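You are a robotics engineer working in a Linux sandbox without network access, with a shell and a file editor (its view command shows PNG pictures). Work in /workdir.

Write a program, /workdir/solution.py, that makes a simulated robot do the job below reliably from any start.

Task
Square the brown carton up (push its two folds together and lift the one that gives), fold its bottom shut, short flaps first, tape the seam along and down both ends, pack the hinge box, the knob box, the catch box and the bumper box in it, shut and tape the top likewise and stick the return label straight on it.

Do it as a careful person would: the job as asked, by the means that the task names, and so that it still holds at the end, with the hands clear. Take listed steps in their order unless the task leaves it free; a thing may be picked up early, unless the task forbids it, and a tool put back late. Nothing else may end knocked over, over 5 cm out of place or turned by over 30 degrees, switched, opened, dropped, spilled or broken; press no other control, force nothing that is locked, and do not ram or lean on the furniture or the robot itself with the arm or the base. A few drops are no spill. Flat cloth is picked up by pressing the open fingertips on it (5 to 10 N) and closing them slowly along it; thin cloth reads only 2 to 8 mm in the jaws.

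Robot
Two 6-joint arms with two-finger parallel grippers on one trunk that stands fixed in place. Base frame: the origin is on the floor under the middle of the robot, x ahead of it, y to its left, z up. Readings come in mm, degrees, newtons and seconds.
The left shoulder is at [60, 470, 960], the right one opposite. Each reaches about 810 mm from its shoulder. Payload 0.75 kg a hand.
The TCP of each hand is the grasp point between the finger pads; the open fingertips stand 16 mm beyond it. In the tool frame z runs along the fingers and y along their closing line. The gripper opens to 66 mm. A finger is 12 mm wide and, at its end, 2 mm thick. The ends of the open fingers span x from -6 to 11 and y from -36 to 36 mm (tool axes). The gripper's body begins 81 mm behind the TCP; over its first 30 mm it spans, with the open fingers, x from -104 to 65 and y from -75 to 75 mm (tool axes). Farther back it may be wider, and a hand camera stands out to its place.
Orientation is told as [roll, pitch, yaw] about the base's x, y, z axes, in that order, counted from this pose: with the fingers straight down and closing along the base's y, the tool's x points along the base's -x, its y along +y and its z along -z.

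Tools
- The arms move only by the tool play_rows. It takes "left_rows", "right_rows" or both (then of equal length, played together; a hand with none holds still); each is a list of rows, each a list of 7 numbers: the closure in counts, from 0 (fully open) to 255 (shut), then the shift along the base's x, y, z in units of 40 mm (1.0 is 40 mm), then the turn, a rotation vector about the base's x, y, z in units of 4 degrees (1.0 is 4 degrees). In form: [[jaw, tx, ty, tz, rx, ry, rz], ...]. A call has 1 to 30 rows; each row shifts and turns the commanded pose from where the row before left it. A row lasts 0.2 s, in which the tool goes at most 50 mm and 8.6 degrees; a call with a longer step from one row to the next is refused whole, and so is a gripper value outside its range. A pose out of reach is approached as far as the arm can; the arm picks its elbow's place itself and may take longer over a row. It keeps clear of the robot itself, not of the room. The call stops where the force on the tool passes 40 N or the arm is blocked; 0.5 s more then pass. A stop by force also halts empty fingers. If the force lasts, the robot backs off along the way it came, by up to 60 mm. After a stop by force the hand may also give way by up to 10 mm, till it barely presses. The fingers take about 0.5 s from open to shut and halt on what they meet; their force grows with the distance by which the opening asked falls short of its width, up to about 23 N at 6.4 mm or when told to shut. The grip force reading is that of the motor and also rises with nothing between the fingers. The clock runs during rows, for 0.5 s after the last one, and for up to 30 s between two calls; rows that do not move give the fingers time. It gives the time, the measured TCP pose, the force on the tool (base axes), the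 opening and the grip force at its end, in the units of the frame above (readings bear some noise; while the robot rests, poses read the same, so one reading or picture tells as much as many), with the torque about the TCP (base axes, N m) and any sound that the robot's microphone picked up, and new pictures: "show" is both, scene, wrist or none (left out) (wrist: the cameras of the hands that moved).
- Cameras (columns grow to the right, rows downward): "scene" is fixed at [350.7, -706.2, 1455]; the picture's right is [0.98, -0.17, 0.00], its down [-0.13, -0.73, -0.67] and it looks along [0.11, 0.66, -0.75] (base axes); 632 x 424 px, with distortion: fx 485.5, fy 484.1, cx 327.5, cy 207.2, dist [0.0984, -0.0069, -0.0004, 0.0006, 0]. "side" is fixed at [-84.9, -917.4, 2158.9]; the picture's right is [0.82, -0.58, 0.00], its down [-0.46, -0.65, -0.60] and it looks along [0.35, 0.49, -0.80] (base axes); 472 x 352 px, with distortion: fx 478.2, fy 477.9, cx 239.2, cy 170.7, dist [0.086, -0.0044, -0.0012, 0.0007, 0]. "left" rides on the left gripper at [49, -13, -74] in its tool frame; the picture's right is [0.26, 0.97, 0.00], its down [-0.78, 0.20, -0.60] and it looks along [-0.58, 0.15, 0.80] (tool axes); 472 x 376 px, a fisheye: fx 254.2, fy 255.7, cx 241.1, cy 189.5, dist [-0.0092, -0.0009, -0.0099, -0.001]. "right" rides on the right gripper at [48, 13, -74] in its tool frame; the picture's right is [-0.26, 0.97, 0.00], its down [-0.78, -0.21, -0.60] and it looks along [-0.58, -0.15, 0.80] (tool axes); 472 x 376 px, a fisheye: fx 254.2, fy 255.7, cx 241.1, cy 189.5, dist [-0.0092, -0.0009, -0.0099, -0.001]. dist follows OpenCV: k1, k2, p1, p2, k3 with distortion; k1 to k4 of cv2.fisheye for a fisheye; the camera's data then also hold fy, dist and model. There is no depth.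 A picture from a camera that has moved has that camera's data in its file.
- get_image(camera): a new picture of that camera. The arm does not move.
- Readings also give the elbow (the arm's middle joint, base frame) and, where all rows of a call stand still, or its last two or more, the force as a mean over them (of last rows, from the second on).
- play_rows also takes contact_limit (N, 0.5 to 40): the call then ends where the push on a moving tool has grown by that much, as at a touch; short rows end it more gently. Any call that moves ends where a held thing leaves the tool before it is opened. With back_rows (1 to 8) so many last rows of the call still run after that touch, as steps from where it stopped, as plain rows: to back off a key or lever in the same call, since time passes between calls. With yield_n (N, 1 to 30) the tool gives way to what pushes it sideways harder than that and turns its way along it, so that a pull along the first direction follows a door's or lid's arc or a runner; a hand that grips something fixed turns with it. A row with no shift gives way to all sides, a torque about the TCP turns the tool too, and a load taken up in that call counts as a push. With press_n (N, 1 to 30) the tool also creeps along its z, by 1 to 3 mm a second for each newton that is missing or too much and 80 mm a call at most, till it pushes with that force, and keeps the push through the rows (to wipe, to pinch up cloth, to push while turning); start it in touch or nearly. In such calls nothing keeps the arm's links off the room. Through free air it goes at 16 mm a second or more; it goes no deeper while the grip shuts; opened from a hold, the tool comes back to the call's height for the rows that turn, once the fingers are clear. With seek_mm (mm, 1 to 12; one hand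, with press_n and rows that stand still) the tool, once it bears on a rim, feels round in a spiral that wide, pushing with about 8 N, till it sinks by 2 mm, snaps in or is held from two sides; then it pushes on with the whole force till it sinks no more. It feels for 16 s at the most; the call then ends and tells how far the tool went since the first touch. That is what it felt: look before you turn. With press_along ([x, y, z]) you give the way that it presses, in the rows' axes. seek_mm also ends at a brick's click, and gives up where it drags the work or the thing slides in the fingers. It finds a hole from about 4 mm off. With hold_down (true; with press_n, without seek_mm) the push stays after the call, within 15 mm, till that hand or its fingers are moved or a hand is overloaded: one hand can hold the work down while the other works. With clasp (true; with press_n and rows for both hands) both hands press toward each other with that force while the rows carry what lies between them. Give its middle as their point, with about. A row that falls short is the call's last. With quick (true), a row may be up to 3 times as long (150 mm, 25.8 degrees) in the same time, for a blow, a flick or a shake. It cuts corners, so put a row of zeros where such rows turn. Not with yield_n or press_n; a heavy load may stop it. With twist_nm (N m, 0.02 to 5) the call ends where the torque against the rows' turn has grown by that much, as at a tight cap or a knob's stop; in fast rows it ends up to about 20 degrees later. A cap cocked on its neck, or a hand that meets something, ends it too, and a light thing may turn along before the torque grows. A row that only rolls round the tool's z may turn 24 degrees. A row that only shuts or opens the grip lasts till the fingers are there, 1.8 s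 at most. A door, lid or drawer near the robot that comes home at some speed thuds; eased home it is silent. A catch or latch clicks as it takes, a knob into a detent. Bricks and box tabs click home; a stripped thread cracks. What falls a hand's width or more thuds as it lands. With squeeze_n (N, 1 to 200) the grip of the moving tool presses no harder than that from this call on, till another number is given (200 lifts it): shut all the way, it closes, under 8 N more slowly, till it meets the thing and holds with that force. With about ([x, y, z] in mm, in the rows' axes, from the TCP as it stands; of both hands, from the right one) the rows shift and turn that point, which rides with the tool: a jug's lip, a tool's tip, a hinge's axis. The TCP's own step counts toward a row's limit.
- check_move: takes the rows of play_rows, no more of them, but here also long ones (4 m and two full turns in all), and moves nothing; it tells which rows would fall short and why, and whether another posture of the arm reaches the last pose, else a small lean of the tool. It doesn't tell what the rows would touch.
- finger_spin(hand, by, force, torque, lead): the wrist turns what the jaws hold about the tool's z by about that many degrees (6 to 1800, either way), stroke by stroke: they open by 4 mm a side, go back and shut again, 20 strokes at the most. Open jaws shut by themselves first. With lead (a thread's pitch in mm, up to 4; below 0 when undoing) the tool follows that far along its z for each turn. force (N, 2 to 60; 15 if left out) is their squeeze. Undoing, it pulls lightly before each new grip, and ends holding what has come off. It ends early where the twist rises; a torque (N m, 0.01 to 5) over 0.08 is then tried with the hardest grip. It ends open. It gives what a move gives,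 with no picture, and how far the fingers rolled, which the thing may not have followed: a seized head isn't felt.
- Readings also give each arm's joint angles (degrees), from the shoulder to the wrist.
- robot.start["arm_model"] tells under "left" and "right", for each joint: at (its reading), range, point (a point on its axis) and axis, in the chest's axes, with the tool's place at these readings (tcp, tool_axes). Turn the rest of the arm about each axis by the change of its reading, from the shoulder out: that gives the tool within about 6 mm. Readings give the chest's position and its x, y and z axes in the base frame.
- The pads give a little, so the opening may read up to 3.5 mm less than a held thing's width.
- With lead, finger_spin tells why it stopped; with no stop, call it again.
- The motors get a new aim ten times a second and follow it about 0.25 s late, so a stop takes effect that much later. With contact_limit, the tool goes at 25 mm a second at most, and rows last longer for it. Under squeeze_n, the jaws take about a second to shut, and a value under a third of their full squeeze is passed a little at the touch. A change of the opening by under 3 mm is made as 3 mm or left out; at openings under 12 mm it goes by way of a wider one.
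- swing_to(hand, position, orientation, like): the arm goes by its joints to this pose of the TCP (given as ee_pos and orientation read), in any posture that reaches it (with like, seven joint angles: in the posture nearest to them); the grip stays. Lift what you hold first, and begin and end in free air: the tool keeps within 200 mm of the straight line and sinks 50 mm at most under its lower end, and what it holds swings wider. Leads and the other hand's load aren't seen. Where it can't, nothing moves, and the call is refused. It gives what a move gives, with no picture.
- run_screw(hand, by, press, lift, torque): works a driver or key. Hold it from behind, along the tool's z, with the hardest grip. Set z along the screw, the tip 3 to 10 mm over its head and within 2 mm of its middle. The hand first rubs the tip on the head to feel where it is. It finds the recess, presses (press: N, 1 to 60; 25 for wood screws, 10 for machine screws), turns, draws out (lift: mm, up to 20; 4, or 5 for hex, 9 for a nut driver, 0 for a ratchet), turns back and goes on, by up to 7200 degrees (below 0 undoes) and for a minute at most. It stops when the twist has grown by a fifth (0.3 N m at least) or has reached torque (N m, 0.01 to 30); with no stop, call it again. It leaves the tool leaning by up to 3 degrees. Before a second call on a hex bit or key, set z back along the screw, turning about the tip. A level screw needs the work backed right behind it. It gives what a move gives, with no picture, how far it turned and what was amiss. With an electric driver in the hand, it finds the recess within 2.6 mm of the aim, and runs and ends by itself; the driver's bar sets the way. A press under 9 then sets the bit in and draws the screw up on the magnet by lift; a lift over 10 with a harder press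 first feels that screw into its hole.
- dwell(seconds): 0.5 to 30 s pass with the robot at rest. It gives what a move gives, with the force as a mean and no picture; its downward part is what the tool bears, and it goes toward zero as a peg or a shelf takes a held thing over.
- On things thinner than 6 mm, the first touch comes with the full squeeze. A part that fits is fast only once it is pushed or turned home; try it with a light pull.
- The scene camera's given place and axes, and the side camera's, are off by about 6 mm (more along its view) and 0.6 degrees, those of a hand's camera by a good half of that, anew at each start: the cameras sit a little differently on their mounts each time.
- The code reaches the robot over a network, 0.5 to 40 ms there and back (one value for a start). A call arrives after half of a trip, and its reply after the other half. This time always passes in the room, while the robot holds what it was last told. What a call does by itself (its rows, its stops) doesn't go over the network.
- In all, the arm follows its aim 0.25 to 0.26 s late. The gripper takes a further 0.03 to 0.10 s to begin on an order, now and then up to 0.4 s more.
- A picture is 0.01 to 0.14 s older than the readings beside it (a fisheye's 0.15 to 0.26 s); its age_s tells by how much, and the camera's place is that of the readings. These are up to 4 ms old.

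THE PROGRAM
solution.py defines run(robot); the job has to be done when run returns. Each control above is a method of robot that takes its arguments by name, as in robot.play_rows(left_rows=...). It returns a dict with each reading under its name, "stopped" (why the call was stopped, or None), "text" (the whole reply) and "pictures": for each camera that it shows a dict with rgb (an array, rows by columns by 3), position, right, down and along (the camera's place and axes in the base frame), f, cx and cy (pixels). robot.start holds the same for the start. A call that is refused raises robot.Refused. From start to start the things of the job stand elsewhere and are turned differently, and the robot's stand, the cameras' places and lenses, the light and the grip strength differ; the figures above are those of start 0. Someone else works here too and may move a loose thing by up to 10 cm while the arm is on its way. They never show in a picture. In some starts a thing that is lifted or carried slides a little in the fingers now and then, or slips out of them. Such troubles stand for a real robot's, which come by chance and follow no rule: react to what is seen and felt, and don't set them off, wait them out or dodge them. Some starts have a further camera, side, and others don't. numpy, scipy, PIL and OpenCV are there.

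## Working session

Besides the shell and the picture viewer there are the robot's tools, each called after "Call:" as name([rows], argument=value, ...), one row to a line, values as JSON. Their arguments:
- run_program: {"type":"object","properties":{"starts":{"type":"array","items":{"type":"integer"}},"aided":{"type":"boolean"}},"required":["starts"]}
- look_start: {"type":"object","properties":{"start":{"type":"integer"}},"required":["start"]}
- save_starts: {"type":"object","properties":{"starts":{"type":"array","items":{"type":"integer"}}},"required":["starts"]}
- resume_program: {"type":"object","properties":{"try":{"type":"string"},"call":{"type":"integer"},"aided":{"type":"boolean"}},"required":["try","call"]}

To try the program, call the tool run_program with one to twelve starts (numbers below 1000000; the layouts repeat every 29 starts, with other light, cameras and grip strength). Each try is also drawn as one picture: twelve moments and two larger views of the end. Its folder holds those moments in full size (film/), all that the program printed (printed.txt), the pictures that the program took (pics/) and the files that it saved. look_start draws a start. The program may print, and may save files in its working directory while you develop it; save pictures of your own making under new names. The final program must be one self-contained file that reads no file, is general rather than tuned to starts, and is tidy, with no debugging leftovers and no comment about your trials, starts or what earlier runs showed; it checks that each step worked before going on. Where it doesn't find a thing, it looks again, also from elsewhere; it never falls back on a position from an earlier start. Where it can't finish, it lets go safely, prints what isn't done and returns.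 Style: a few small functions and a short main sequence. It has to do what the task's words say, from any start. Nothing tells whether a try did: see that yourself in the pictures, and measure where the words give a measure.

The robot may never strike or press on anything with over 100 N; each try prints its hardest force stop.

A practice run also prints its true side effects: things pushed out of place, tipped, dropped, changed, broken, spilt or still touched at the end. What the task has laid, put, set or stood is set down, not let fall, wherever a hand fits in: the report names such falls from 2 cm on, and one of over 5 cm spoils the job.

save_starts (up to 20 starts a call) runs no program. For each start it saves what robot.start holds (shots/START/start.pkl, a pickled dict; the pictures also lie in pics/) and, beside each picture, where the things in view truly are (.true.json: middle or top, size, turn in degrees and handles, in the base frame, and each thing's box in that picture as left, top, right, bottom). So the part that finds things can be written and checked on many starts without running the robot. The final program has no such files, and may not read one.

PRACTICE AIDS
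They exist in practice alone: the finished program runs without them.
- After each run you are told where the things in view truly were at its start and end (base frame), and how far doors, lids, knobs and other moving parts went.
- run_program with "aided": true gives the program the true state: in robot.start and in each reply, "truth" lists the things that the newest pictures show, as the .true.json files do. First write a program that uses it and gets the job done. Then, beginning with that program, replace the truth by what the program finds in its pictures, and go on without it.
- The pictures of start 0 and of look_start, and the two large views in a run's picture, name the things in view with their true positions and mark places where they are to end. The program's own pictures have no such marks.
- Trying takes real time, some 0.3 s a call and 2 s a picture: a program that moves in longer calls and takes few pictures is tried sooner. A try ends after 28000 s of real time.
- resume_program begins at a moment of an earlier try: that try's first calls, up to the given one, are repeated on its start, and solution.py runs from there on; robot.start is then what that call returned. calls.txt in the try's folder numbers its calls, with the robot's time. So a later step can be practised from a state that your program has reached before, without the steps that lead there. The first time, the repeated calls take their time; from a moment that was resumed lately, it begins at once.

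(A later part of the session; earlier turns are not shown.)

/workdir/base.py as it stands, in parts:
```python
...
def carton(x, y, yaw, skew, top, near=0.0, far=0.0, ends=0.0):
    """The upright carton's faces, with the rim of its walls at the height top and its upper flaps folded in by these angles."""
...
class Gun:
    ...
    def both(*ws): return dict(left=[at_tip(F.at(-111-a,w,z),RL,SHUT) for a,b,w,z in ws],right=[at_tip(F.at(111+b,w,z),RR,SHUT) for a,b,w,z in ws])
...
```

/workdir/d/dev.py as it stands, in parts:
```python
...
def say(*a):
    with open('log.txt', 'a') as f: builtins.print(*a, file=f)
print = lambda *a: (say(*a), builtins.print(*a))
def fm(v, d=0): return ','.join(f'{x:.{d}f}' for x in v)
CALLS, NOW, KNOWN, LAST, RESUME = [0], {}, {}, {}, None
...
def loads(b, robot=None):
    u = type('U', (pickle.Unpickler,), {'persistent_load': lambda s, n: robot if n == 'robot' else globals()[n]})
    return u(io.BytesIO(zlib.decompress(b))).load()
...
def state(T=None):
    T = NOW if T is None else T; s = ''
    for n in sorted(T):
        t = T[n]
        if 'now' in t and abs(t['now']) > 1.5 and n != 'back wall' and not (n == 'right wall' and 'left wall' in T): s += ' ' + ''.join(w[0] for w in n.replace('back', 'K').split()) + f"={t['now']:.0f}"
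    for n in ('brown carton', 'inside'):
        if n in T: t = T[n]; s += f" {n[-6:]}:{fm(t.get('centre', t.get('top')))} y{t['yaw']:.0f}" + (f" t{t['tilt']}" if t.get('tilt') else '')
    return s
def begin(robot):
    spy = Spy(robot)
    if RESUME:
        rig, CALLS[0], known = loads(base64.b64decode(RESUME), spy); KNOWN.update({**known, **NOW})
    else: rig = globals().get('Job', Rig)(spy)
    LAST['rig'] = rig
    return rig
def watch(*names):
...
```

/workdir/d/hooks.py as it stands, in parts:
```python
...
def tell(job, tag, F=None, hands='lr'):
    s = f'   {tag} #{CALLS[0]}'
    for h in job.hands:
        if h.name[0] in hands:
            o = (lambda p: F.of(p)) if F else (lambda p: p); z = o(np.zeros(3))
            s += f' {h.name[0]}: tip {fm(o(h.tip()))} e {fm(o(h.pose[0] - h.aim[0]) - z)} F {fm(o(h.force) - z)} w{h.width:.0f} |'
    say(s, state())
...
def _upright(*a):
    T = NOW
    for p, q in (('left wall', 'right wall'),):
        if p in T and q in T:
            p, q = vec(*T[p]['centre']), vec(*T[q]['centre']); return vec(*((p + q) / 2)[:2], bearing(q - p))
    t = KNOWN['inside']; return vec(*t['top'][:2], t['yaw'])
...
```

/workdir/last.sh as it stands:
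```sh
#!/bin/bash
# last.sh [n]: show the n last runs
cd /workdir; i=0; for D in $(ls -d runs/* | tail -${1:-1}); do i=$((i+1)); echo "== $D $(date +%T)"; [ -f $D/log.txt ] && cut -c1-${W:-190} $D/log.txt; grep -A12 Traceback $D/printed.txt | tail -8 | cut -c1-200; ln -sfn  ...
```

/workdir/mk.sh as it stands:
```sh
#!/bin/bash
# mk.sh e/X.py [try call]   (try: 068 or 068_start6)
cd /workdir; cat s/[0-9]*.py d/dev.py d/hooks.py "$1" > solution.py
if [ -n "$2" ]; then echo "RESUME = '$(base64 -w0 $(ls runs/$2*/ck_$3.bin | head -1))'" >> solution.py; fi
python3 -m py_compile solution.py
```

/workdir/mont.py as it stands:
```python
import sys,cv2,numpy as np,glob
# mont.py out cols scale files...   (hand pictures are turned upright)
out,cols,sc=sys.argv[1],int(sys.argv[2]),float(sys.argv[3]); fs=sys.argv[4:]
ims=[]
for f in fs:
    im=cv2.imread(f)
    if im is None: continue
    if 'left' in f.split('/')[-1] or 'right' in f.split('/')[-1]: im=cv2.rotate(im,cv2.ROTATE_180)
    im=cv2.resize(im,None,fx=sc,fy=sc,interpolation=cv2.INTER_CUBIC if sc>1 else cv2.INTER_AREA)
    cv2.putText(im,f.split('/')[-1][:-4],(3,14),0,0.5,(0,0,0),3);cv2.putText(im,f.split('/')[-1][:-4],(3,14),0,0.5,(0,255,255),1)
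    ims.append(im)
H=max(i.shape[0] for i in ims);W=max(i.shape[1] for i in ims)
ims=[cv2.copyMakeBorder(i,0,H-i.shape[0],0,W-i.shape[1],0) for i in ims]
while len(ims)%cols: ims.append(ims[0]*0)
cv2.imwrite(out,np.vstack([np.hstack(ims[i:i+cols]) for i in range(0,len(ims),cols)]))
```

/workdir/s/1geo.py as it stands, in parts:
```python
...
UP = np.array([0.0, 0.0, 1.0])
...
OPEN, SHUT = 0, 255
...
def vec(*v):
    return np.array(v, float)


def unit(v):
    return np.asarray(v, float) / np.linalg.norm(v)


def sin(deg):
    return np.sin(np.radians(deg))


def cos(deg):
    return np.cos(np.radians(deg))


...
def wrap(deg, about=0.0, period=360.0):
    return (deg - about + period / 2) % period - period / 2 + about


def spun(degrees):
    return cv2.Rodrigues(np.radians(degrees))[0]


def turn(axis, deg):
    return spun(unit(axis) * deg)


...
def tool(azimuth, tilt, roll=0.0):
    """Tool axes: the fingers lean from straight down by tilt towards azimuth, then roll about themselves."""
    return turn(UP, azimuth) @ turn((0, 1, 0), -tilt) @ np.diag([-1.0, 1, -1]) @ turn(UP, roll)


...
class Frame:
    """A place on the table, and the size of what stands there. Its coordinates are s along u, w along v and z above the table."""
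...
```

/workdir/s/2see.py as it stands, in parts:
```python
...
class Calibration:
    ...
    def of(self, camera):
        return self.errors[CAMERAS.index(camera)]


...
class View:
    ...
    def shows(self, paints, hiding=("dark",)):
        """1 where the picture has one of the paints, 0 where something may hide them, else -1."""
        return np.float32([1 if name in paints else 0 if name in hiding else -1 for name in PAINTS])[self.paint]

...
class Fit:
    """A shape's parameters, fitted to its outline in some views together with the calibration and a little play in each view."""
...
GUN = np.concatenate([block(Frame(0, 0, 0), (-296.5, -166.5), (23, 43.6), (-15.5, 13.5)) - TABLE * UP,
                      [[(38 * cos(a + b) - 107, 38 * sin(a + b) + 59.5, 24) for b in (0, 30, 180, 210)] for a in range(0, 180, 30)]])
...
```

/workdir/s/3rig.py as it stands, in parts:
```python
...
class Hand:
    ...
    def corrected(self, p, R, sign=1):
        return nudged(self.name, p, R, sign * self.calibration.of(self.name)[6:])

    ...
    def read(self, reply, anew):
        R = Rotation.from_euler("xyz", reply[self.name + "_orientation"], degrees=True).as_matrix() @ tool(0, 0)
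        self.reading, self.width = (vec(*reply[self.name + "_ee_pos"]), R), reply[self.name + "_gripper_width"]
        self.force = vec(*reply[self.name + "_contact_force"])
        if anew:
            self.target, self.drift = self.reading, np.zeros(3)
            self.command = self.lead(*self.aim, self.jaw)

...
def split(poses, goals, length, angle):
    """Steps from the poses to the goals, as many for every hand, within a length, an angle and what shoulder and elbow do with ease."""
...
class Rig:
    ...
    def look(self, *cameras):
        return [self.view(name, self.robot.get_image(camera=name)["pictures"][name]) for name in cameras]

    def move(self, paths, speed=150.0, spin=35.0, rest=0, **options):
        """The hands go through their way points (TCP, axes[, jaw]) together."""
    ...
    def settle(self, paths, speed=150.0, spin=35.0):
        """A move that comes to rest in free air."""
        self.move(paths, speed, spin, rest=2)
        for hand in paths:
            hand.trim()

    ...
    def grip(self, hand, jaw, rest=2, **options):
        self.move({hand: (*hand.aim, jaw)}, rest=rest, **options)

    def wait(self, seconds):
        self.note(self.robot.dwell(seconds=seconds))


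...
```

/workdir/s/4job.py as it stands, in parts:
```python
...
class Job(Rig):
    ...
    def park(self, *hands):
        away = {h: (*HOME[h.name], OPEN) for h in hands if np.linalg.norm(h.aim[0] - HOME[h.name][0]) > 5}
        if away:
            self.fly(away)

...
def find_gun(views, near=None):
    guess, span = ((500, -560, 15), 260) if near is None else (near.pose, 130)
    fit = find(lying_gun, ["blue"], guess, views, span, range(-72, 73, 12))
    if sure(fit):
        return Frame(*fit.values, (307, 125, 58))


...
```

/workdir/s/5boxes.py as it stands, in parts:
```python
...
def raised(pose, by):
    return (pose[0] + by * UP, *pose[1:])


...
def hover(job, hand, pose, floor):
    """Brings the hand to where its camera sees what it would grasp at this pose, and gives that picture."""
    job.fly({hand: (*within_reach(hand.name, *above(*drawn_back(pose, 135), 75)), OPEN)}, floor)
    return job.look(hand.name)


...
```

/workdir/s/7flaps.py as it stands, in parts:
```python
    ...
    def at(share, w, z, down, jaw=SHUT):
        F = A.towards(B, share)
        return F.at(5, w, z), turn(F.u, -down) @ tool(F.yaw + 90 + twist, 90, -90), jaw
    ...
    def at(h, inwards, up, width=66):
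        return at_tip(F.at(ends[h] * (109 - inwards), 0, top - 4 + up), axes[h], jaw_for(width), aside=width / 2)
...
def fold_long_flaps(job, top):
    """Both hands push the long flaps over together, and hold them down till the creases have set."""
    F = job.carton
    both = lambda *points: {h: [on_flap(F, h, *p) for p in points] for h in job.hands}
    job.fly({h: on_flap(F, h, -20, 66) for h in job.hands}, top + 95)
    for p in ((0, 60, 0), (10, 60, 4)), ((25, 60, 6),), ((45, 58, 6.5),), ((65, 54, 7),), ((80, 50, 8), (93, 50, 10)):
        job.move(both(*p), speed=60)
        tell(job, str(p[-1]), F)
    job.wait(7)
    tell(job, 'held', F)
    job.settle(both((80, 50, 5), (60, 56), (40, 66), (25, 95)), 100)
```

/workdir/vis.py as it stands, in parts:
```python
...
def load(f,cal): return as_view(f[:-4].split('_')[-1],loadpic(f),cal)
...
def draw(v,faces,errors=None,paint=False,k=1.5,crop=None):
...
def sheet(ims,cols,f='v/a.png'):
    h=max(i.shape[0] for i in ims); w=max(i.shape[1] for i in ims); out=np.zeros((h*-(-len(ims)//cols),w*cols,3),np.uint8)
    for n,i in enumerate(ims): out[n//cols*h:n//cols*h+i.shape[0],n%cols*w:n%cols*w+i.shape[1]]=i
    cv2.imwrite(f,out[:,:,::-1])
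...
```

Call:
resume_program(try="079_start16", call=134, aided=true)

```text
start 16: the program ran to its end; ended at 320 s after 18 calls; force stops 0; side effects: none; picture: runs/080_start16/film.png
truly, at the start (base frame, mm): brown carton middle [363.0, -314.0, 742.0], turned -68.0 degrees; hinge box middle [572.0, -130.0, 755.0], turned 54.0 degrees; brown carton inside top [322.0, -331.0, 818.0], turned -68.0 degrees; knob box middle [420.0, -51.0, 760.0], turned 133.0 degrees; catch box middle [406.0, 128.0, 754.0], turned -17.0 degrees; bumper box middle [292.0, -99.0, 752.0], turned 52.0 degrees; return label middle [530.0, 22.0, 815.0], turned -102.0 degrees; brown carton left wall middle [350.0, -282.0, 748.0], turned to 2.0 degrees (shut 90.0, open 0.0); brown carton left bottom flap middle [271.0, -314.0, 748.0], turned to 0.0 degrees (shut 90.0, open 0.0); brown carton front bottom flap middle [281.0, -348.0, 742.0], turned to 0.0 degrees (shut 90.0, open 0.0); brown carton back wall middle [420.0, -453.0, 751.0], turned to 178.0 degrees (shut 90.0, open 0.0); brown carton left top flap middle [428.0, -249.0, 748.0], turned to 0.0 degrees (shut 90.0, open 0.0); brown carton front top flap middle [445.0, -280.0, 742.0], turned to 0.0 degrees (shut 90.0, open 0.0); brown carton back bottom flap middle [338.0, -487.0, 751.0], turned to 0.0 degrees (shut 90.0, open 0.0); brown carton back top flap middle [503.0, -419.0, 751.0], turned to 0.0 degrees (shut 90.0, open 0.0); brown carton right wall middle [434.0, -486.0, 744.0], turned to 2.0 degrees (shut 90.0, open 0.0)
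truly, at the end (base frame, mm): brown carton middle [315.0, -179.0, 866.0], turned -44.0 degrees; hinge box middle [557.0, 192.0, 755.0], turned 90.0 degrees; brown carton inside top [368.0, -125.0, 911.0], turned -44.0 degrees; knob box middle [377.0, 191.0, 760.0], turned 90.0 degrees; catch box middle [287.0, 197.0, 754.0], turned 89.0 degrees; bumper box middle [468.0, 209.0, 752.0], turned -90.0 degrees; return label middle [530.0, 22.0, 815.0], turned -102.0 degrees; brown carton front bottom flap middle [336.0, -158.0, 940.0], turned to 53.2 degrees (shut 90.0, open 0.0); brown carton left bottom flap middle [317.0, -76.0, 910.0], turned to 94.8 degrees (shut 90.0, open 0.0); brown carton back bottom flap middle [405.0, -95.0, 940.0], turned to 53.3 degrees (shut 90.0, open 0.0); brown carton left wall middle [291.0, -48.0, 866.0], turned to 87.9 degrees (shut 90.0, open 0.0); brown carton right bottom flap middle [424.0, -177.0, 910.0], turned to 95.4 degrees (shut 90.0, open 0.0); brown carton back wall middle [426.0, -73.0, 866.0], turned to 92.1 degrees (shut 90.0, open 0.0); brown carton right wall middle [450.0, -205.0, 866.0], turned to 87.9 degrees (shut 90.0, open 0.0); brown carton left top flap middle [291.0, -48.0, 782.0], turned to -0.0 degrees (shut 90.0, open 0.0); brown carton front top flap middle [315.0, -179.0, 778.0], turned to 1.4 degrees (shut 90.0, open 0.0)
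truly, parts that move: brown carton left wall turns from 90 (shut) to 0 (open) degrees: 2 at the start, 2 to 91.7 on the way, 87.9 at the end; brown carton left bottom flap turns from 90 (shut) to 0 (open) degrees: 0 at the start, 0 to 156.7 on the way, 94.8 at the end; brown carton front bottom flap turns from 90 (shut) to 0 (open) degrees: 0 at the start, -0.1 to 91.3 on the way, 53.2 at the end; brown carton back wall turns from 90 (shut) to 0 (open) degrees: 178 at the start, 88.3 to 178 on the way, 92.1 at the end; brown carton left top flap turns from 90 (shut) to 0 (open) degrees: 0 at the start, 0 to 0 on the way, -0 at the end; brown carton front top flap turns from 90 (shut) to 0 (open) degrees: 0 at the start, -0.5 to 4 on the way, 1.4 at the end; brown carton back bottom flap turns from 90 (shut) to 0 (open) degrees: 0 at the start, -11.5 to 91.4 on the way, 53.3 at the end; brown carton back top flap turns from 90 (shut) to 0 (open) degrees: 0 at the start, -1.5 to 1.3 on the way, 0.2 at the end
```

```bash
cd /workdir; ./last.sh
```

```text
== runs/080_start16 23:43:32
  #139_1 upright  374,-121,-43 err 5,5,-0 0.96/246 -1,177,-0,0,95
   (10, 60, 4) #141 l: tip 2,74,236 e 7,26,-0 F -10,4,0 w0 | r: tip 1,-70,237 e 1,-2,-2 F 1,-8,0 w0 |  Kbf=9 fbf=10 lbf=95 lw=87 rbf=95 carton:316,-178,866 y-44 t90 inside:369,-123,911 y-44
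   (25, 60, 6) #142 l: tip 3,62,233 e 12,37,5 F -7,7,2 w0 | r: tip 0,-54,233 e -0,-1,-0 F 1,-9,2 w0 |  Kbf=21 fbf=24 lbf=95 lw=87 rbf=95 carton:316,-178,866 y-44 t90 inside:370,-123,911 y-44
  #143 !! hands (11, 0) slack (13, 'r', 0)
   (45, 58, 6.5) #143 l: tip 2,42,222 e 12,28,12 F 4,4,8 w0 | r: tip 1,-37,221 e 0,1,4 F 1,-8,2 w0 |  Kbf=42 fbf=44 lbf=95 lw=88 rbf=95 carton:315,-178,866 y-44 t90 inside:369,-124,911 y-44
  #144 !! hands (7, 0) slack (10, 'r', 0)
   (65, 54, 7) #144 l: tip -2,25,198 e 7,10,11 F 3,2,7 w0 | r: tip 1,-28,204 e 1,4,8 F -1,2,9 w0 |  Kbf=75 fbf=66 ftf=3 lbf=95 lw=89 rbf=95 carton:313,-180,866 y-44 t90 inside:367,-126,911 y
  #145 !! hands (10, 0) slack (6, 'r', 1)
   (93, 50, 10) #145 l: tip -3,21,184 e 4,-11,32 F -7,2,20 w0 | r: tip 2,-27,181 e 1,9,19 F 0,-1,19 w0 |  Kbf=91 fbf=91 ftf=4 lbf=99 lw=90 rbf=99 carton:312,-182,866 y-44 t90 inside:366,-127
   held #146 l: tip -2,21,183 e 4,-11,32 F -8,1,20 w0 | r: tip 2,-27,181 e 2,9,19 F 0,-2,20 w0 |  Kbf=91 fbf=91 ftf=4 lbf=106 lw=90 rbf=107 carton:313,-182,866 y-44 t90 inside:366,-127,911 y
  #147 !! hands (10, 0) slack (7, 'r', 0)
[fold_long_flaps] #147 t=317  Kbf=53 fbf=53 lbf=95 lw=88 rbf=95 carton:315,-179,866 y-44 t90 inside:368,-125,911 y-44
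  #152_2 upright  375,-120,-45 err 4,6,0 0.96/263 -1,177,53,53,86
[end] #152 t=320  Kbf=53 fbf=53 lbf=95 lw=88 rbf=95 carton:315,-179,866 y-44 t90 inside:368,-125,911 y-44
```

```bash
cd /workdir; for f in $(grep -l "go (122, -52, 87\|go (122, -48, 87" runs/*/log.txt) $(grep -l "go (-122, -6, -8" runs/*/log.txt | tail -1); do echo == $f; grep -v "^ *T " $f | cut -c1-175 | head -48; done
```

```text
== runs/055_start6/log.txt
  #94 heard rip
   roller 143,9,174 fwd 35 side 2 yaw 0 | read 140,-4,158 aim 125,0,156 F -5,-5,-7
[go (95, 12, 45, 0, 8)] #94 Kbf=90 Ktf=2 fbf=90 lbf=95 lw=87 rbf=94 carton:325,-138,866 y-47 t90 inside:381,-85,911 y-47
   roller 165,12,170 fwd 39 side 2 yaw -1 | read 160,-1,152 aim 145,-0,151 F -5,-4,-6
[go (112, 12, 50, 0, 8)] #95 Kbf=90 Ktf=2 fbf=90 lbf=95 lw=87 rbf=94 carton:325,-138,866 y-47 t90 inside:381,-85,911 y-47
   roller 159,11,182 fwd 54 side 3 yaw -0 | read 149,-2,164 aim 131,0,169 F -5,-3,-5
[go (126, 2, 60, 0, 3)] #96 Kbf=90 Ktf=2 fbf=90 lbf=95 lw=87 rbf=94 carton:325,-138,866 y-47 t90 inside:381,-85,911 y-47
   roller 157,9,191 fwd 87 side 3 yaw -1 | read 138,1,176 aim 131,-0,183 F -7,-4,-3
[go (134, -14, 87)] #97 Kbf=90 Ktf=2 fbf=90 lbf=95 lw=87 rbf=94 carton:325,-138,866 y-47 t90 inside:381,-85,911 y-47
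   roller 111,12,203 fwd 91 side 2 yaw -2 | read 90,1,189 aim 86,-0,196 F 8,5,-8
[go (122, -16, 87, -7)] #98 Kbf=90 Ktf=2 fbf=90 lbf=95 lw=87 rbf=94 carton:325,-138,866 y-47 t90 inside:381,-85,911 y-47
   roller 112,15,189 fwd 93 side 2 yaw -2 | read 90,3,174 aim 86,0,164 F -6,-4,0
[go (122, -48, 87, -7)] #99 Kbf=90 Ktf=2 fbf=90 lbf=95 lw=87 rbf=94 carton:325,-138,866 y-47 t90 inside:381,-85,911 y-47
   roller 113,14,190 fwd 68 side 2 yaw -1 | read 100,2,169 aim 97,0,156 F 8,5,-2
[go (124, -48, 60, -2)] #100 Kbf=90 Ktf=2 fbf=90 lbf=95 lw=87 rbf=94 carton:325,-138,866 y-47 t90 inside:381,-85,911 y-47
   roller 127,14,154 fwd 33 side 2 yaw -1 | read 112,-1,143 aim 84,0,147 F 6,6,-4
[go (122, -46, 32, -2)] #101 Kbf=90 Ktf=2 fbf=90 lbf=95 lw=87 rbf=94 carton:325,-138,866 y-47 t90 inside:381,-85,911 y-47
  #102 heard snap
   roller 207,-54,229 fwd 9 side -0 yaw 2 | read 205,-60,222 aim 194,-60,219 F 3,5,-2
[go (200, 40, 10, 0, 0, -60)] #102 Kbf=90 Ktf=2 fbf=90 lbf=95 lw=87 rbf=94 carton:325,-138,866 y-47 t90 inside:381,-85,911 y-47
[off] #103 l: tip 421,30,1009 e -1,-0,-0 F 7,-4,-0 w66 | Kbf=90 Ktf=2 fbf=90 lbf=95 lw=87 rbf=94 carton:325,-138,866 y-47 t90 inside:381,-85,911 y-47
   gun ('696,-396,913', 54.0, 74, '691,-431,1001', '752,1074')
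   gun ('619,-459,783', 33.0, 6, '550,-524,790', '739,828')
   gun ('618,-464,769', 32.0, 0, '548,-528,769', '740,798')
== runs/056_start6/log.txt
  #94 heard rip
   roller 94,8,190 fwd 10 side 1 yaw -1 | read 96,5,187 aim 92,0,171 F -2,-3,-1
[go (100, 12, 8, 0, 10)] #94 Kbf=90 fbf=90 lbf=95 lw=87 rbf=94 carton:324,-139,866 y-47 t90 inside:380,-86,911 y-47
   roller 167,9,193 fwd 86 side 3 yaw -2 | read 149,1,179 aim 142,-0,187 F -7,-4,-3
[go (145, -10, 87)] #96 Kbf=90 fbf=90 lbf=95 lw=87 rbf=94 carton:325,-139,866 y-47 t90 inside:380,-86,911 y-47
   roller 142,1,153 fwd 86 side -0 yaw -0 | read 141,-2,152 aim 140,-0,159 F 8,6,-8
[go (140, -20, 87, 0)] #97 Kbf=90 fbf=90 lbf=95 lw=87 rbf=94 carton:325,-139,866 y-47 t90 inside:380,-86,911 y-47
  #98 heard rip
   roller 126,5,129 fwd 80 side -1 yaw -4 | read 116,-3,147 aim 91,0,159 F 14,4,-7
[go (122, -20, 87, -7)] #98 Kbf=90 Ktf=2 fbf=90 lbf=95 lw=87 rbf=94 carton:325,-138,866 y-47 t90 inside:380,-86,911 y-47
   roller 126,8,100 fwd 79 side -1 yaw -4 | read 115,-3,119 aim 91,0,127 F 0,-5,-1
[go (122, -52, 87, -7)] #99 Kbf=90 Ktf=2 fbf=90 lbf=95 lw=87 rbf=94 carton:325,-138,866 y-47 t90 inside:380,-85,911 y-47
  #101 heard snap
   roller 213,-1,213 fwd 18 side -2 yaw -3 | read 196,-2,227 aim 190,0,229 F 0,2,-6
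[go (190, 50, 20, 0)] #101 Kbf=90 Ktf=2 fbf=90 lbf=95 lw=87 rbf=94 carton:325,-138,866 y-47 t90
[off] #102 l: tip 420,28,1009 e -2,-2,0 F 6,-5,0 w66 | Kbf=90 Ktf=2 fbf=90 lbf=95 lw=87 rbf=94 carton:325,-138,866 y-47 t90
   gun ('693,-393,913', 52.0, 73, '685,-430,1000', '752,1073')
   gun ('618,-458,783', 33.0, 6, '550,-524,789', '739,827')
   gun ('617,-467,769', 35.0, 0, '551,-535,769', '740,798')
[clasped] #110 l: tip 270,-42,868 e -6,-1,-2 F -6,8,3 w0 | r: tip 424,-197,871 e 17,-17,1 F 11,-4,0 w0 | Kbf=90 fbf=90 lbf=95 lw=87 rbf=94 carton:326,-142,867 y-43 t90 inside:
[lifted] #111 l: tip 338,22,928 e -3,1,-7 F -1,-1,-2 w0 | r: tip 493,-138,936 e 20,-20,1 F -3,-7,-0 w0 | Kbf=90 fbf=90 lbf=95 lw=87 rbf=94 carton:398,-79,938 y-46 t148 inside:
  #112 left hand out of reach, approached as far as the arm can row 3 (row 3: the arm can't take that pose from this posture; short by 4.0 mm and 0.0 degrees)
  FATAL ["row 3 (row 3: the arm can't take that pose from this posture; short by 4.0 mm and 0.0 degrees)"] [57.9, 14.4, 0.0, 114.5, -16.1, 1.7, 16.8] [23.3, 34.7, 0.0, 80.9, 5
== runs/053_start6/log.txt
[hold] #72 l: tip 435,-140,919 e 5,-4,32 F 1,-1,17 w66 | Kbf=90 fbf=90 lbf=95 rbf=94 rw=87 carton:324,-138,866 y-47 t90 inside:380,-86,911 y-47
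   roller -127,-31,103 fwd -11 side -6 yaw -3 | read -157,-7,112 aim -151,0,129 F -8,7,-2
[go (-150, -50, -8)] #73 Kbf=90 fbf=90 lbf=95 rbf=94 rw=87 carton:324,-138,866 y-47 t90 inside:380,-86,911 y-47
   roller -126,-13,131 fwd -7 side -2 yaw -1 | read -115,-10,135 aim -93,0,136 F -9,5,-1
[go (-122, -50, -8, 2)] #74 Kbf=90 fbf=90 lbf=95 rbf=94 rw=87 carton:324,-138,866 y-47 t90 inside:380,-86,911 y-47
   roller -125,-11,132 fwd -6 side -2 yaw -0 | read -102,-9,139 aim -79,0,141 F -9,6,-3
[go (-122, -50, -8, 3)] #75 Kbf=90 fbf=90 lbf=95 rbf=94 rw=87 carton:324,-139,866 y-47 t90 inside:380,-86,911 y-47
  #76 heard rip
   roller -126,-12,131 fwd -5 side -2 yaw -1 | read -93,-10,142 aim -65,0,146 F -9,6,-1
[go (-122, -50, -8, 4)] #76 Kbf=90 fbf=90 lbf=95 rbf=94 rw=87 carton:324,-139,866 y-47 t90 inside:380,-86,911 y-47
  #77 heard rip
   roller -125,-9,151 fwd -5 side -1 yaw -0 | read -89,-7,164 aim -58,0,168 F -2,-1,-7
[go (-122, -30, -8, 4.5)] #77 Kbf=90 fbf=90 lbf=95 rbf=94 rw=87 carton:324,-139,866 y-47 t90 inside:380,-86,911 y-47
   roller -125,-9,170 fwd -5 side -1 yaw -0 | read -87,-6,183 aim -58,-0,186 F 1,-4,-8
[go (-122, -12, -8, 4.5)] #78 Kbf=90 fbf=90 lbf=95 rbf=94 rw=87 carton:325,-139,866 y-47 t90 inside:380,-86,911 y-47
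   roller -124,-10,178 fwd -6 side -2 yaw 2 | read -104,-4,185 aim -101,-0,178 F 4,-6,-7
[go (-122, -6, -8, 1.5)] #79 Kbf=90 fbf=90 lbf=95 rbf=94 rw=87 carton:324,-139,866 y-47 t90 inside:380,-86,911 y-47
   roller -103,-7,196 fwd -2 side -3 yaw -0 | read -95,-1,197 aim -104,0,195 F -5,7,1
[go (-116, 14, 0, 1)] #80 Kbf=90 fbf=90 lbf=95 rbf=94 rw=87 carton:324,-139,866 y-47 t90 inside:380,-86,911 y-47
  #81 heard rip
   roller -108,-3,190 fwd 11 side -1 yaw -1 | read -99,3,185 aim -111,-0,171 F -1,6,5
[go (-100, 12, 8, 0, 10)] #81 Kbf=90 fbf=90 lbf=95 rbf=94 rw=87 carton:324,-139,866 y-47 t90 inside:380,-86,911 y-47
   roller -107,-6,190 fwd 13 side -2 yaw -3 | read -97,1,184 aim -91,-0,171 F -4,5,4
[go (-80, 12, 8, 0, 10)] #82 Kbf=90 fbf=90 lbf=95 rbf=94 rw=87 carton:324,-139,866 y-47 t90 inside:380,-86,911 y-47
```

```bash
cd /workdir; ls runs/05[2-6]*/pics | tr '\n' ' '
```

```text
runs/052_start6/pics: 097_left.json 097_left.png  runs/053_start6/pics: 097_left.json 097_left.png 098_scene.json 098_scene.png 108_scene.json 108_scene.png  runs/054_start6/pics: 110_scene.json 110_scene.png 111_scene.json 111_scene.png 114_scene.json 114_scene.png 116_left.json 116_left.png 122_scene.json 122_scene.png  runs/055_start6/pics: 124_scene.json 124_scene.png 131_scene.json 131_scene.png 134_scene.json 134_scene.png 137_scene.json 137_scene.png 140_right.json 140_right.png 141_scene.json 141_scene.png  runs/056_start6/pics: 125_scene.json 125_scene.png 127_scene.json 127_scene.png 128_scene.json 128_scene.png 131_scene.json 131_scene.png 132_scene.json 132_scene.png 133_scene.json 133_scene.png 136_scene.json 136_scene.png 139_right.json 139_right.png 143_scene.json 143_scene.png 144_scene.json 144_scene.png 
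```

```bash
cd /workdir; python3 - <<'E'
p='s/7flaps.py'; s=open(p).read()
a=s.index('    for p in ((0, 60, 0)'); b=s.index("    job.settle(both((80, 50, 5)")
s=s[:a]+'''    job.move(both((0, 60, 0), (10, 60, 4), (25, 60, 6), (45, 58, 6.5), (65, 54, 7), (80, 48, 8), (91, 48, 8)), speed=60)
    job.wait(7)
    tell(job, 'held', F)
'''+s[b:]
open(p,'w').write(s)
E
cat > s/8tape.py <<'E'


# ---------------------------------------------------------------- taping

def gun_grasp(gun, raised_by=0.0, tilt=8.0, clear=0.0):
    """The right hand on the tape gun's handle, which is raised by an angle while the gun's nose stays in its place on the table."""
    return gun.at(150 - 245 * cos(raised_by), -17, 31 + 245 * sin(raised_by) - 29 * sin(raised_by) ** 2 + clear), tool(gun.yaw, tilt)


def take_gun(job):
    """Takes the gun by its handle, and eases the grip for a moment so that it hangs straight down."""
    hand = job.right
    job.gun = find_gun(hover(job, hand, gun_grasp(job.gun), job.carton.size[2] + 70), job.gun)
    pose = gun_grasp(job.gun)
    job.settle({hand: raised(pose, 50)})
    job.move({hand: pose}, speed=80)
    job.grip(hand, SHUT)
    tell(job, 'gun', None, 'r')
    job.move({hand: [(pose[0] + 120 * UP + 30 * job.gun.u, pose[1]), raised(pose, 300), (vec(400, -420, 1150), tool(job.carton.yaw + 90, 45))]}, speed=120, spin=30)
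    job.grip(hand, SHUT, rest=12, squeeze_n=6)
    job.grip(hand, SHUT, rest=5, squeeze_n=200)


def gun_axes(F, pitch):
    """The gun's axes when it hangs along the seam, with its handle leaning ahead by pitch."""
    return turn(F.v, pitch) @ np.column_stack([-UP, -F.u, F.v])
E
cat >> d/hooks.py <<'E'
from scipy.optimize import least_squares
def gun_true(job):
    g = NOW.get('blue tape gun')
    if not g: return None
    c, h = vec(*g['centre']), vec(*g['handles'][0]); y = job.right.pose[1][:, 1] * LAST.get('gy', -1)
    def res(r):
        G = Rotation.from_rotvec(r).as_matrix(); ext = np.abs(G[2]) @ vec(307, 125, 58)
        return np.r_[G @ vec(-93.5, -17.5, 0) - (h - c), 10 * (G[:, 1] - y), np.degrees(np.arccos(G[2, 2])) - g['tilt'], 0.5 * (ext - (g['foot_top_z'][1] - g['foot_top_z'][0]))]
    x = unit(c - h); y0 = unit(y - (y @ x) * x)
    G = Rotation.from_rotvec(least_squares(res, Rotation.from_matrix(np.column_stack([x, y0, np.cross(x, y0)]) @ turn(UP, -10.6)).as_rotvec()).x).as_matrix()
    return c + G @ vec(141.5, -51, 0), G
def gun_tell(job, tag=''):
    LAST['gy'] = np.sign(tool(0, 0)[:, 1] @ vec(0, 1, 0)); g = gun_true(job); F = job.carton
    if not g: return say('   ', tag, 'no gun')
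    try: T = _upright(); T = Frame(*T[:2], wrap(T[2], -45, 180))
    except Exception: T = F
    B = np.array([T.u, T.v, UP]); x, z = B @ g[1][:, 0], B @ g[1][:, 2]; p, R = job.right.pose
    say(f'   {tag} #{CALLS[0]} roller', fm(T.of(g[0]) - F.size[2] * UP), 'pitch %.0f side %.0f yaw %.0f' % (np.degrees(np.arctan2(-x[0], -x[2])), np.degrees(np.arcsin(z[2])), np.degrees(np.arctan2(-z[0], z[1]))),
        'in hand', fm((g[0] - p) @ R), 'F', fm(B @ job.right.force), 'w%.1f' % job.right.width, state().split(' carton')[0], fm(T.pose - F.pose))
watch('take_gun', 'put_gun', 'tape')
E
cat > e/a8.py <<'E'
def run(robot):
    job = begin(robot); job.park(job.left); take_gun(job); job.look('right', 'scene'); gun_tell(job)
    F = job.carton; R = job.right
    job.settle({R: (F.at(-120, -60, 177 + 270), tool(F.yaw + 90, 45))}); job.look('right', 'scene', 'left'); gun_tell(job)
    job.settle({R: (F.at(230, -20, 177 + 170), turn(F.v, 45) @ tool(F.yaw + 90, 45))}); job.look('right', 'scene'); gun_tell(job)
    job.settle({R: (F.at(380, 0, 177 + 10), turn(F.v, 87) @ tool(F.yaw + 90, 45))}); job.look('right', 'scene'); gun_tell(job)
E
./mk.sh e/a8.py 080 152
```

```text
(no output)
```

Call:
resume_program(try="080_start16", call=152, aided=true)

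```text
start 16: the program ran to its end; ended at 358 s after 21 calls; force stops 0; side effects: return gun is still touched; picture: runs/081_start16/film.png
truly, at the start (base frame, mm): brown carton middle [363.0, -314.0, 742.0], turned -68.0 degrees; hinge box middle [572.0, -130.0, 755.0], turned 54.0 degrees; brown carton inside top [322.0, -331.0, 818.0], turned -68.0 degrees; knob box middle [420.0, -51.0, 760.0], turned 133.0 degrees; catch box middle [406.0, 128.0, 754.0], turned -17.0 degrees; bumper box middle [292.0, -99.0, 752.0], turned 52.0 degrees; return label middle [530.0, 22.0, 815.0], turned -102.0 degrees; brown carton left wall middle [350.0, -282.0, 748.0], turned to 2.0 degrees (shut 90.0, open 0.0); brown carton left bottom flap middle [271.0, -314.0, 748.0], turned to 0.0 degrees (shut 90.0, open 0.0); brown carton front bottom flap middle [281.0, -348.0, 742.0], turned to 0.0 degrees (shut 90.0, open 0.0); brown carton back wall middle [420.0, -453.0, 751.0], turned to 178.0 degrees (shut 90.0, open 0.0); brown carton left top flap middle [428.0, -249.0, 748.0], turned to 0.0 degrees (shut 90.0, open 0.0); brown carton front top flap middle [445.0, -280.0, 742.0], turned to 0.0 degrees (shut 90.0, open 0.0); brown carton back bottom flap middle [338.0, -487.0, 751.0], turned to 0.0 degrees (shut 90.0, open 0.0); brown carton back top flap middle [503.0, -419.0, 751.0], turned to 0.0 degrees (shut 90.0, open 0.0); brown carton right wall middle [434.0, -486.0, 744.0], turned to 2.0 degrees (shut 90.0, open 0.0)
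truly, at the end (base frame, mm): brown carton middle [403.0, -159.0, 866.0], turned -29.0 degrees; hinge box middle [557.0, 192.0, 755.0], turned 90.0 degrees; knob box middle [377.0, 191.0, 760.0], turned 90.0 degrees; catch box middle [287.0, 197.0, 754.0], turned 89.0 degrees; bumper box middle [468.0, 209.0, 752.0], turned -90.0 degrees; return label middle [530.0, 22.0, 815.0], turned -102.0 degrees; blue tape gun middle [561.0, -305.0, 933.0], turned 141.0 degrees; leaflet middle [766.0, -317.0, 873.0], turned -84.0 degrees; brown carton right wall middle [541.0, -146.0, 866.0], turned to 87.4 degrees (shut 90.0, open 0.0); brown carton right bottom flap middle [508.0, -127.0, 910.0], turned to 95.1 degrees (shut 90.0, open 0.0); brown carton right top flap middle [541.0, -146.0, 782.0], turned to -0.0 degrees (shut 90.0, open 0.0); brown carton front bottom flap middle [418.0, -132.0, 940.0], turned to 53.0 degrees (shut 90.0, open 0.0); brown carton front top flap middle [403.0, -158.0, 778.0], turned to 1.0 degrees (shut 90.0, open 0.0); brown carton left wall middle [344.0, -39.0, 866.0], turned to 87.4 degrees (shut 90.0, open 0.0); brown carton left bottom flap middle [377.0, -59.0, 910.0], turned to 94.7 degrees (shut 90.0, open 0.0); brown carton back bottom flap middle [467.0, -54.0, 940.0], turned to 53.1 degrees (shut 90.0, open 0.0)
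truly, parts that move: brown carton left wall turns from 90 (shut) to 0 (open) degrees: 2 at the start, 2 to 89.8 on the way, 87.4 at the end; brown carton left bottom flap turns from 90 (shut) to 0 (open) degrees: 0 at the start, 0 to 105.8 on the way, 94.7 at the end; brown carton front bottom flap turns from 90 (shut) to 0 (open) degrees: 0 at the start, 0 to 91.3 on the way, 53 at the end; brown carton back wall turns from 90 (shut) to 0 (open) degrees: 178 at the start, 90.2 to 178 on the way, 92.6 at the end; brown carton left top flap turns from 90 (shut) to 0 (open) degrees: 0 at the start, 0 to 0 on the way, -0 at the end; brown carton front top flap turns from 90 (shut) to 0 (open) degrees: 0 at the start, -0.5 to 4 on the way, 1 at the end; brown carton back bottom flap turns from 90 (shut) to 0 (open) degrees: 0 at the start, 0 to 91.4 on the way, 53.1 at the end; brown carton back top flap turns from 90 (shut) to 0 (open) degrees: 0 at the start, -1.5 to 1.3 on the way, 0.2 at the end
```

```bash
cd /workdir; ./last.sh; ls P/*png; python3 mont.py v/a.png 3 1 $(ls P/*png | tail -9)
```

```text
== runs/081_start16 23:49:06
  #155_1 gun  413,-705,6 err 11,3,1 0.96/90 
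   gun #158 r: tip 323,-731,755 e 0,1,-0 F 1,-2,4 w22 |  Kbf=53 lbf=95 lw=88 carton:315,-179,866 y-44 t90 inside:368,-125,911 y-44
[take_gun] #161 t=345  Kbf=53 fbf=53 lbf=95 lw=88 rbf=95 carton:315,-179,866 y-44 t90 inside:368,-125,911 y-44
    #163 roller 259,-196,-23 pitch -1 side -3 yaw 0 in hand 176,-33,177 F 1,-0,-3 w21.8  Kbf=53 fbf=53 lbf=95 lw=88 rbf=95 -4,-6,-0
    #167 roller -64,-101,10 pitch -1 side -3 yaw 6 in hand 178,-37,180 F 2,-5,-7 w21.8  Kbf=53 fbf=53 lbf=95 lw=88 rbf=95 15,26,-6
    #170 roller 51,-106,-41 pitch 42 side -3 yaw -8 in hand 181,-33,179 F -6,-4,-6 w21.8  Kbf=53 fbf=53 lbf=95 lw=87 rbf=95 61,34,9
  #171 !! hands (99, 0) slack (-4, 'r', 0)
    #173 roller 74,-106,-52 pitch 83 side -1 yaw -11 in hand 189,-36,169 F -8,-2,-3 w21.8  Kbf=53 fbf=53 lbf=95 lw=87 rbf=95 68,28,16
P/192_side.png
P/195_right.png
P/203_right.png
P/204_scene.png
P/206_right.png
P/207_scene.png
P/208_left.png
P/210_right.png
P/211_scene.png
P/213_right.png
P/214_scene.png
```

View /workdir/v/a.png

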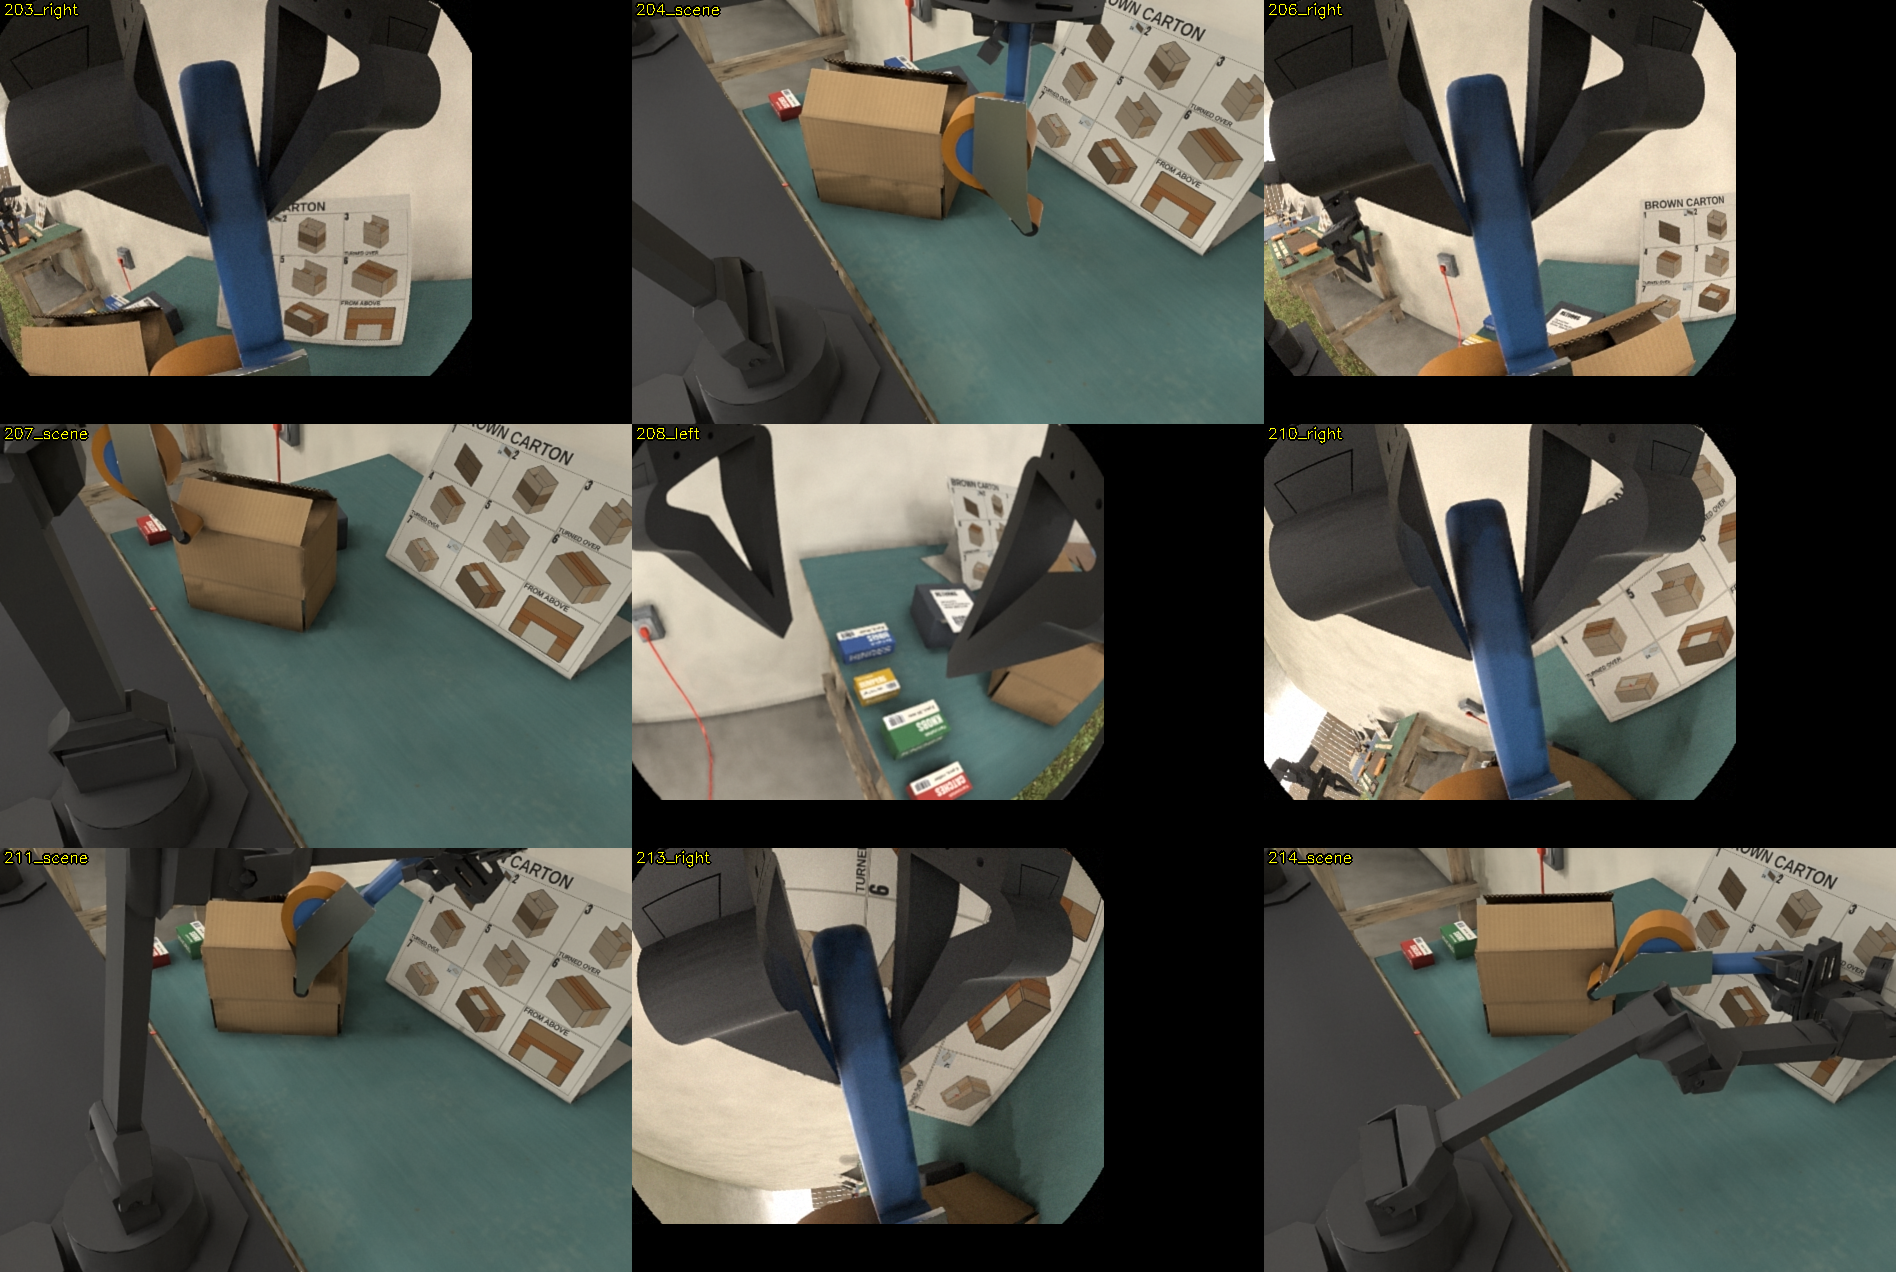

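```bash
cd /workdir; cat > t_g1.py <<'E'
from vis import *
job,_,_=loads(open('runs/081_start16/ck_161.bin','rb').read())
TR={203:(176,-33,177),206:(178,-37,180),210:(181,-33,179),213:(189,-36,169)}; ims=[]
def held(pose):
    p,R=pose
    def place(x,y,z,swing,pitch):
        G=R@tool(90,45).T@gun_axes(Frame(0,0,0),0)@spun(vec(0,swing,pitch)); return p+G@vec(246+x,-33.3+y,z),G
    return place
for k in TR:
    v=load(f'runs/081_start16/pics/{k}_right.png',job.calibration); pose=job.right.corrected(*v.read); place=held(pose)
    shape=lambda *a:(lambda c,G:c+GUN[:6]@G.T)(*place(*a))
    f=Fit(shape,np.zeros(5),(12,2,6,6,4),[v],[v.shows(['blue'])],(30,20,14,8,5,5))
    c,G=place(*f.values); print(f.values,f.doubt,'%.2f %d'%(f.share,f.agreed),(c-pose[0])@pose[1],TR[k])
    ims.append(draw(v,shape(*f.values),k=1)); ims.append(draw(v,shape(*f.values),k=1,paint=True))
sheet(ims,4)
E
python3 t_g1.py
```

```text
[ 2.7 -0.1 12.2  1.7  0. ] [1.7 1.5 2.  1.6 0.4] 0.84 74 [172.7 -33.2 179.4] (176, -33, 177)
[ 8.1  0.2 11.2  1.3  0.1] [1.6 1.5 2.1 1.7 0.4] 0.84 63 [175.9 -32.6 183.8] (178, -37, 180)
[ 9.1 -0.3  9.8 -1.9 -0.1] [2.4 1.6 3.4 3.1 0.5] 0.76 54 [167.1 -33.9 193. ] (181, -33, 179)
[-1.6 -0.1 11.5  2.9 -1.5] [10.2  1.6  2.4  2.   0.4] 0.60 53 [173.  -39.7 171.6] (189, -36, 169)
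```

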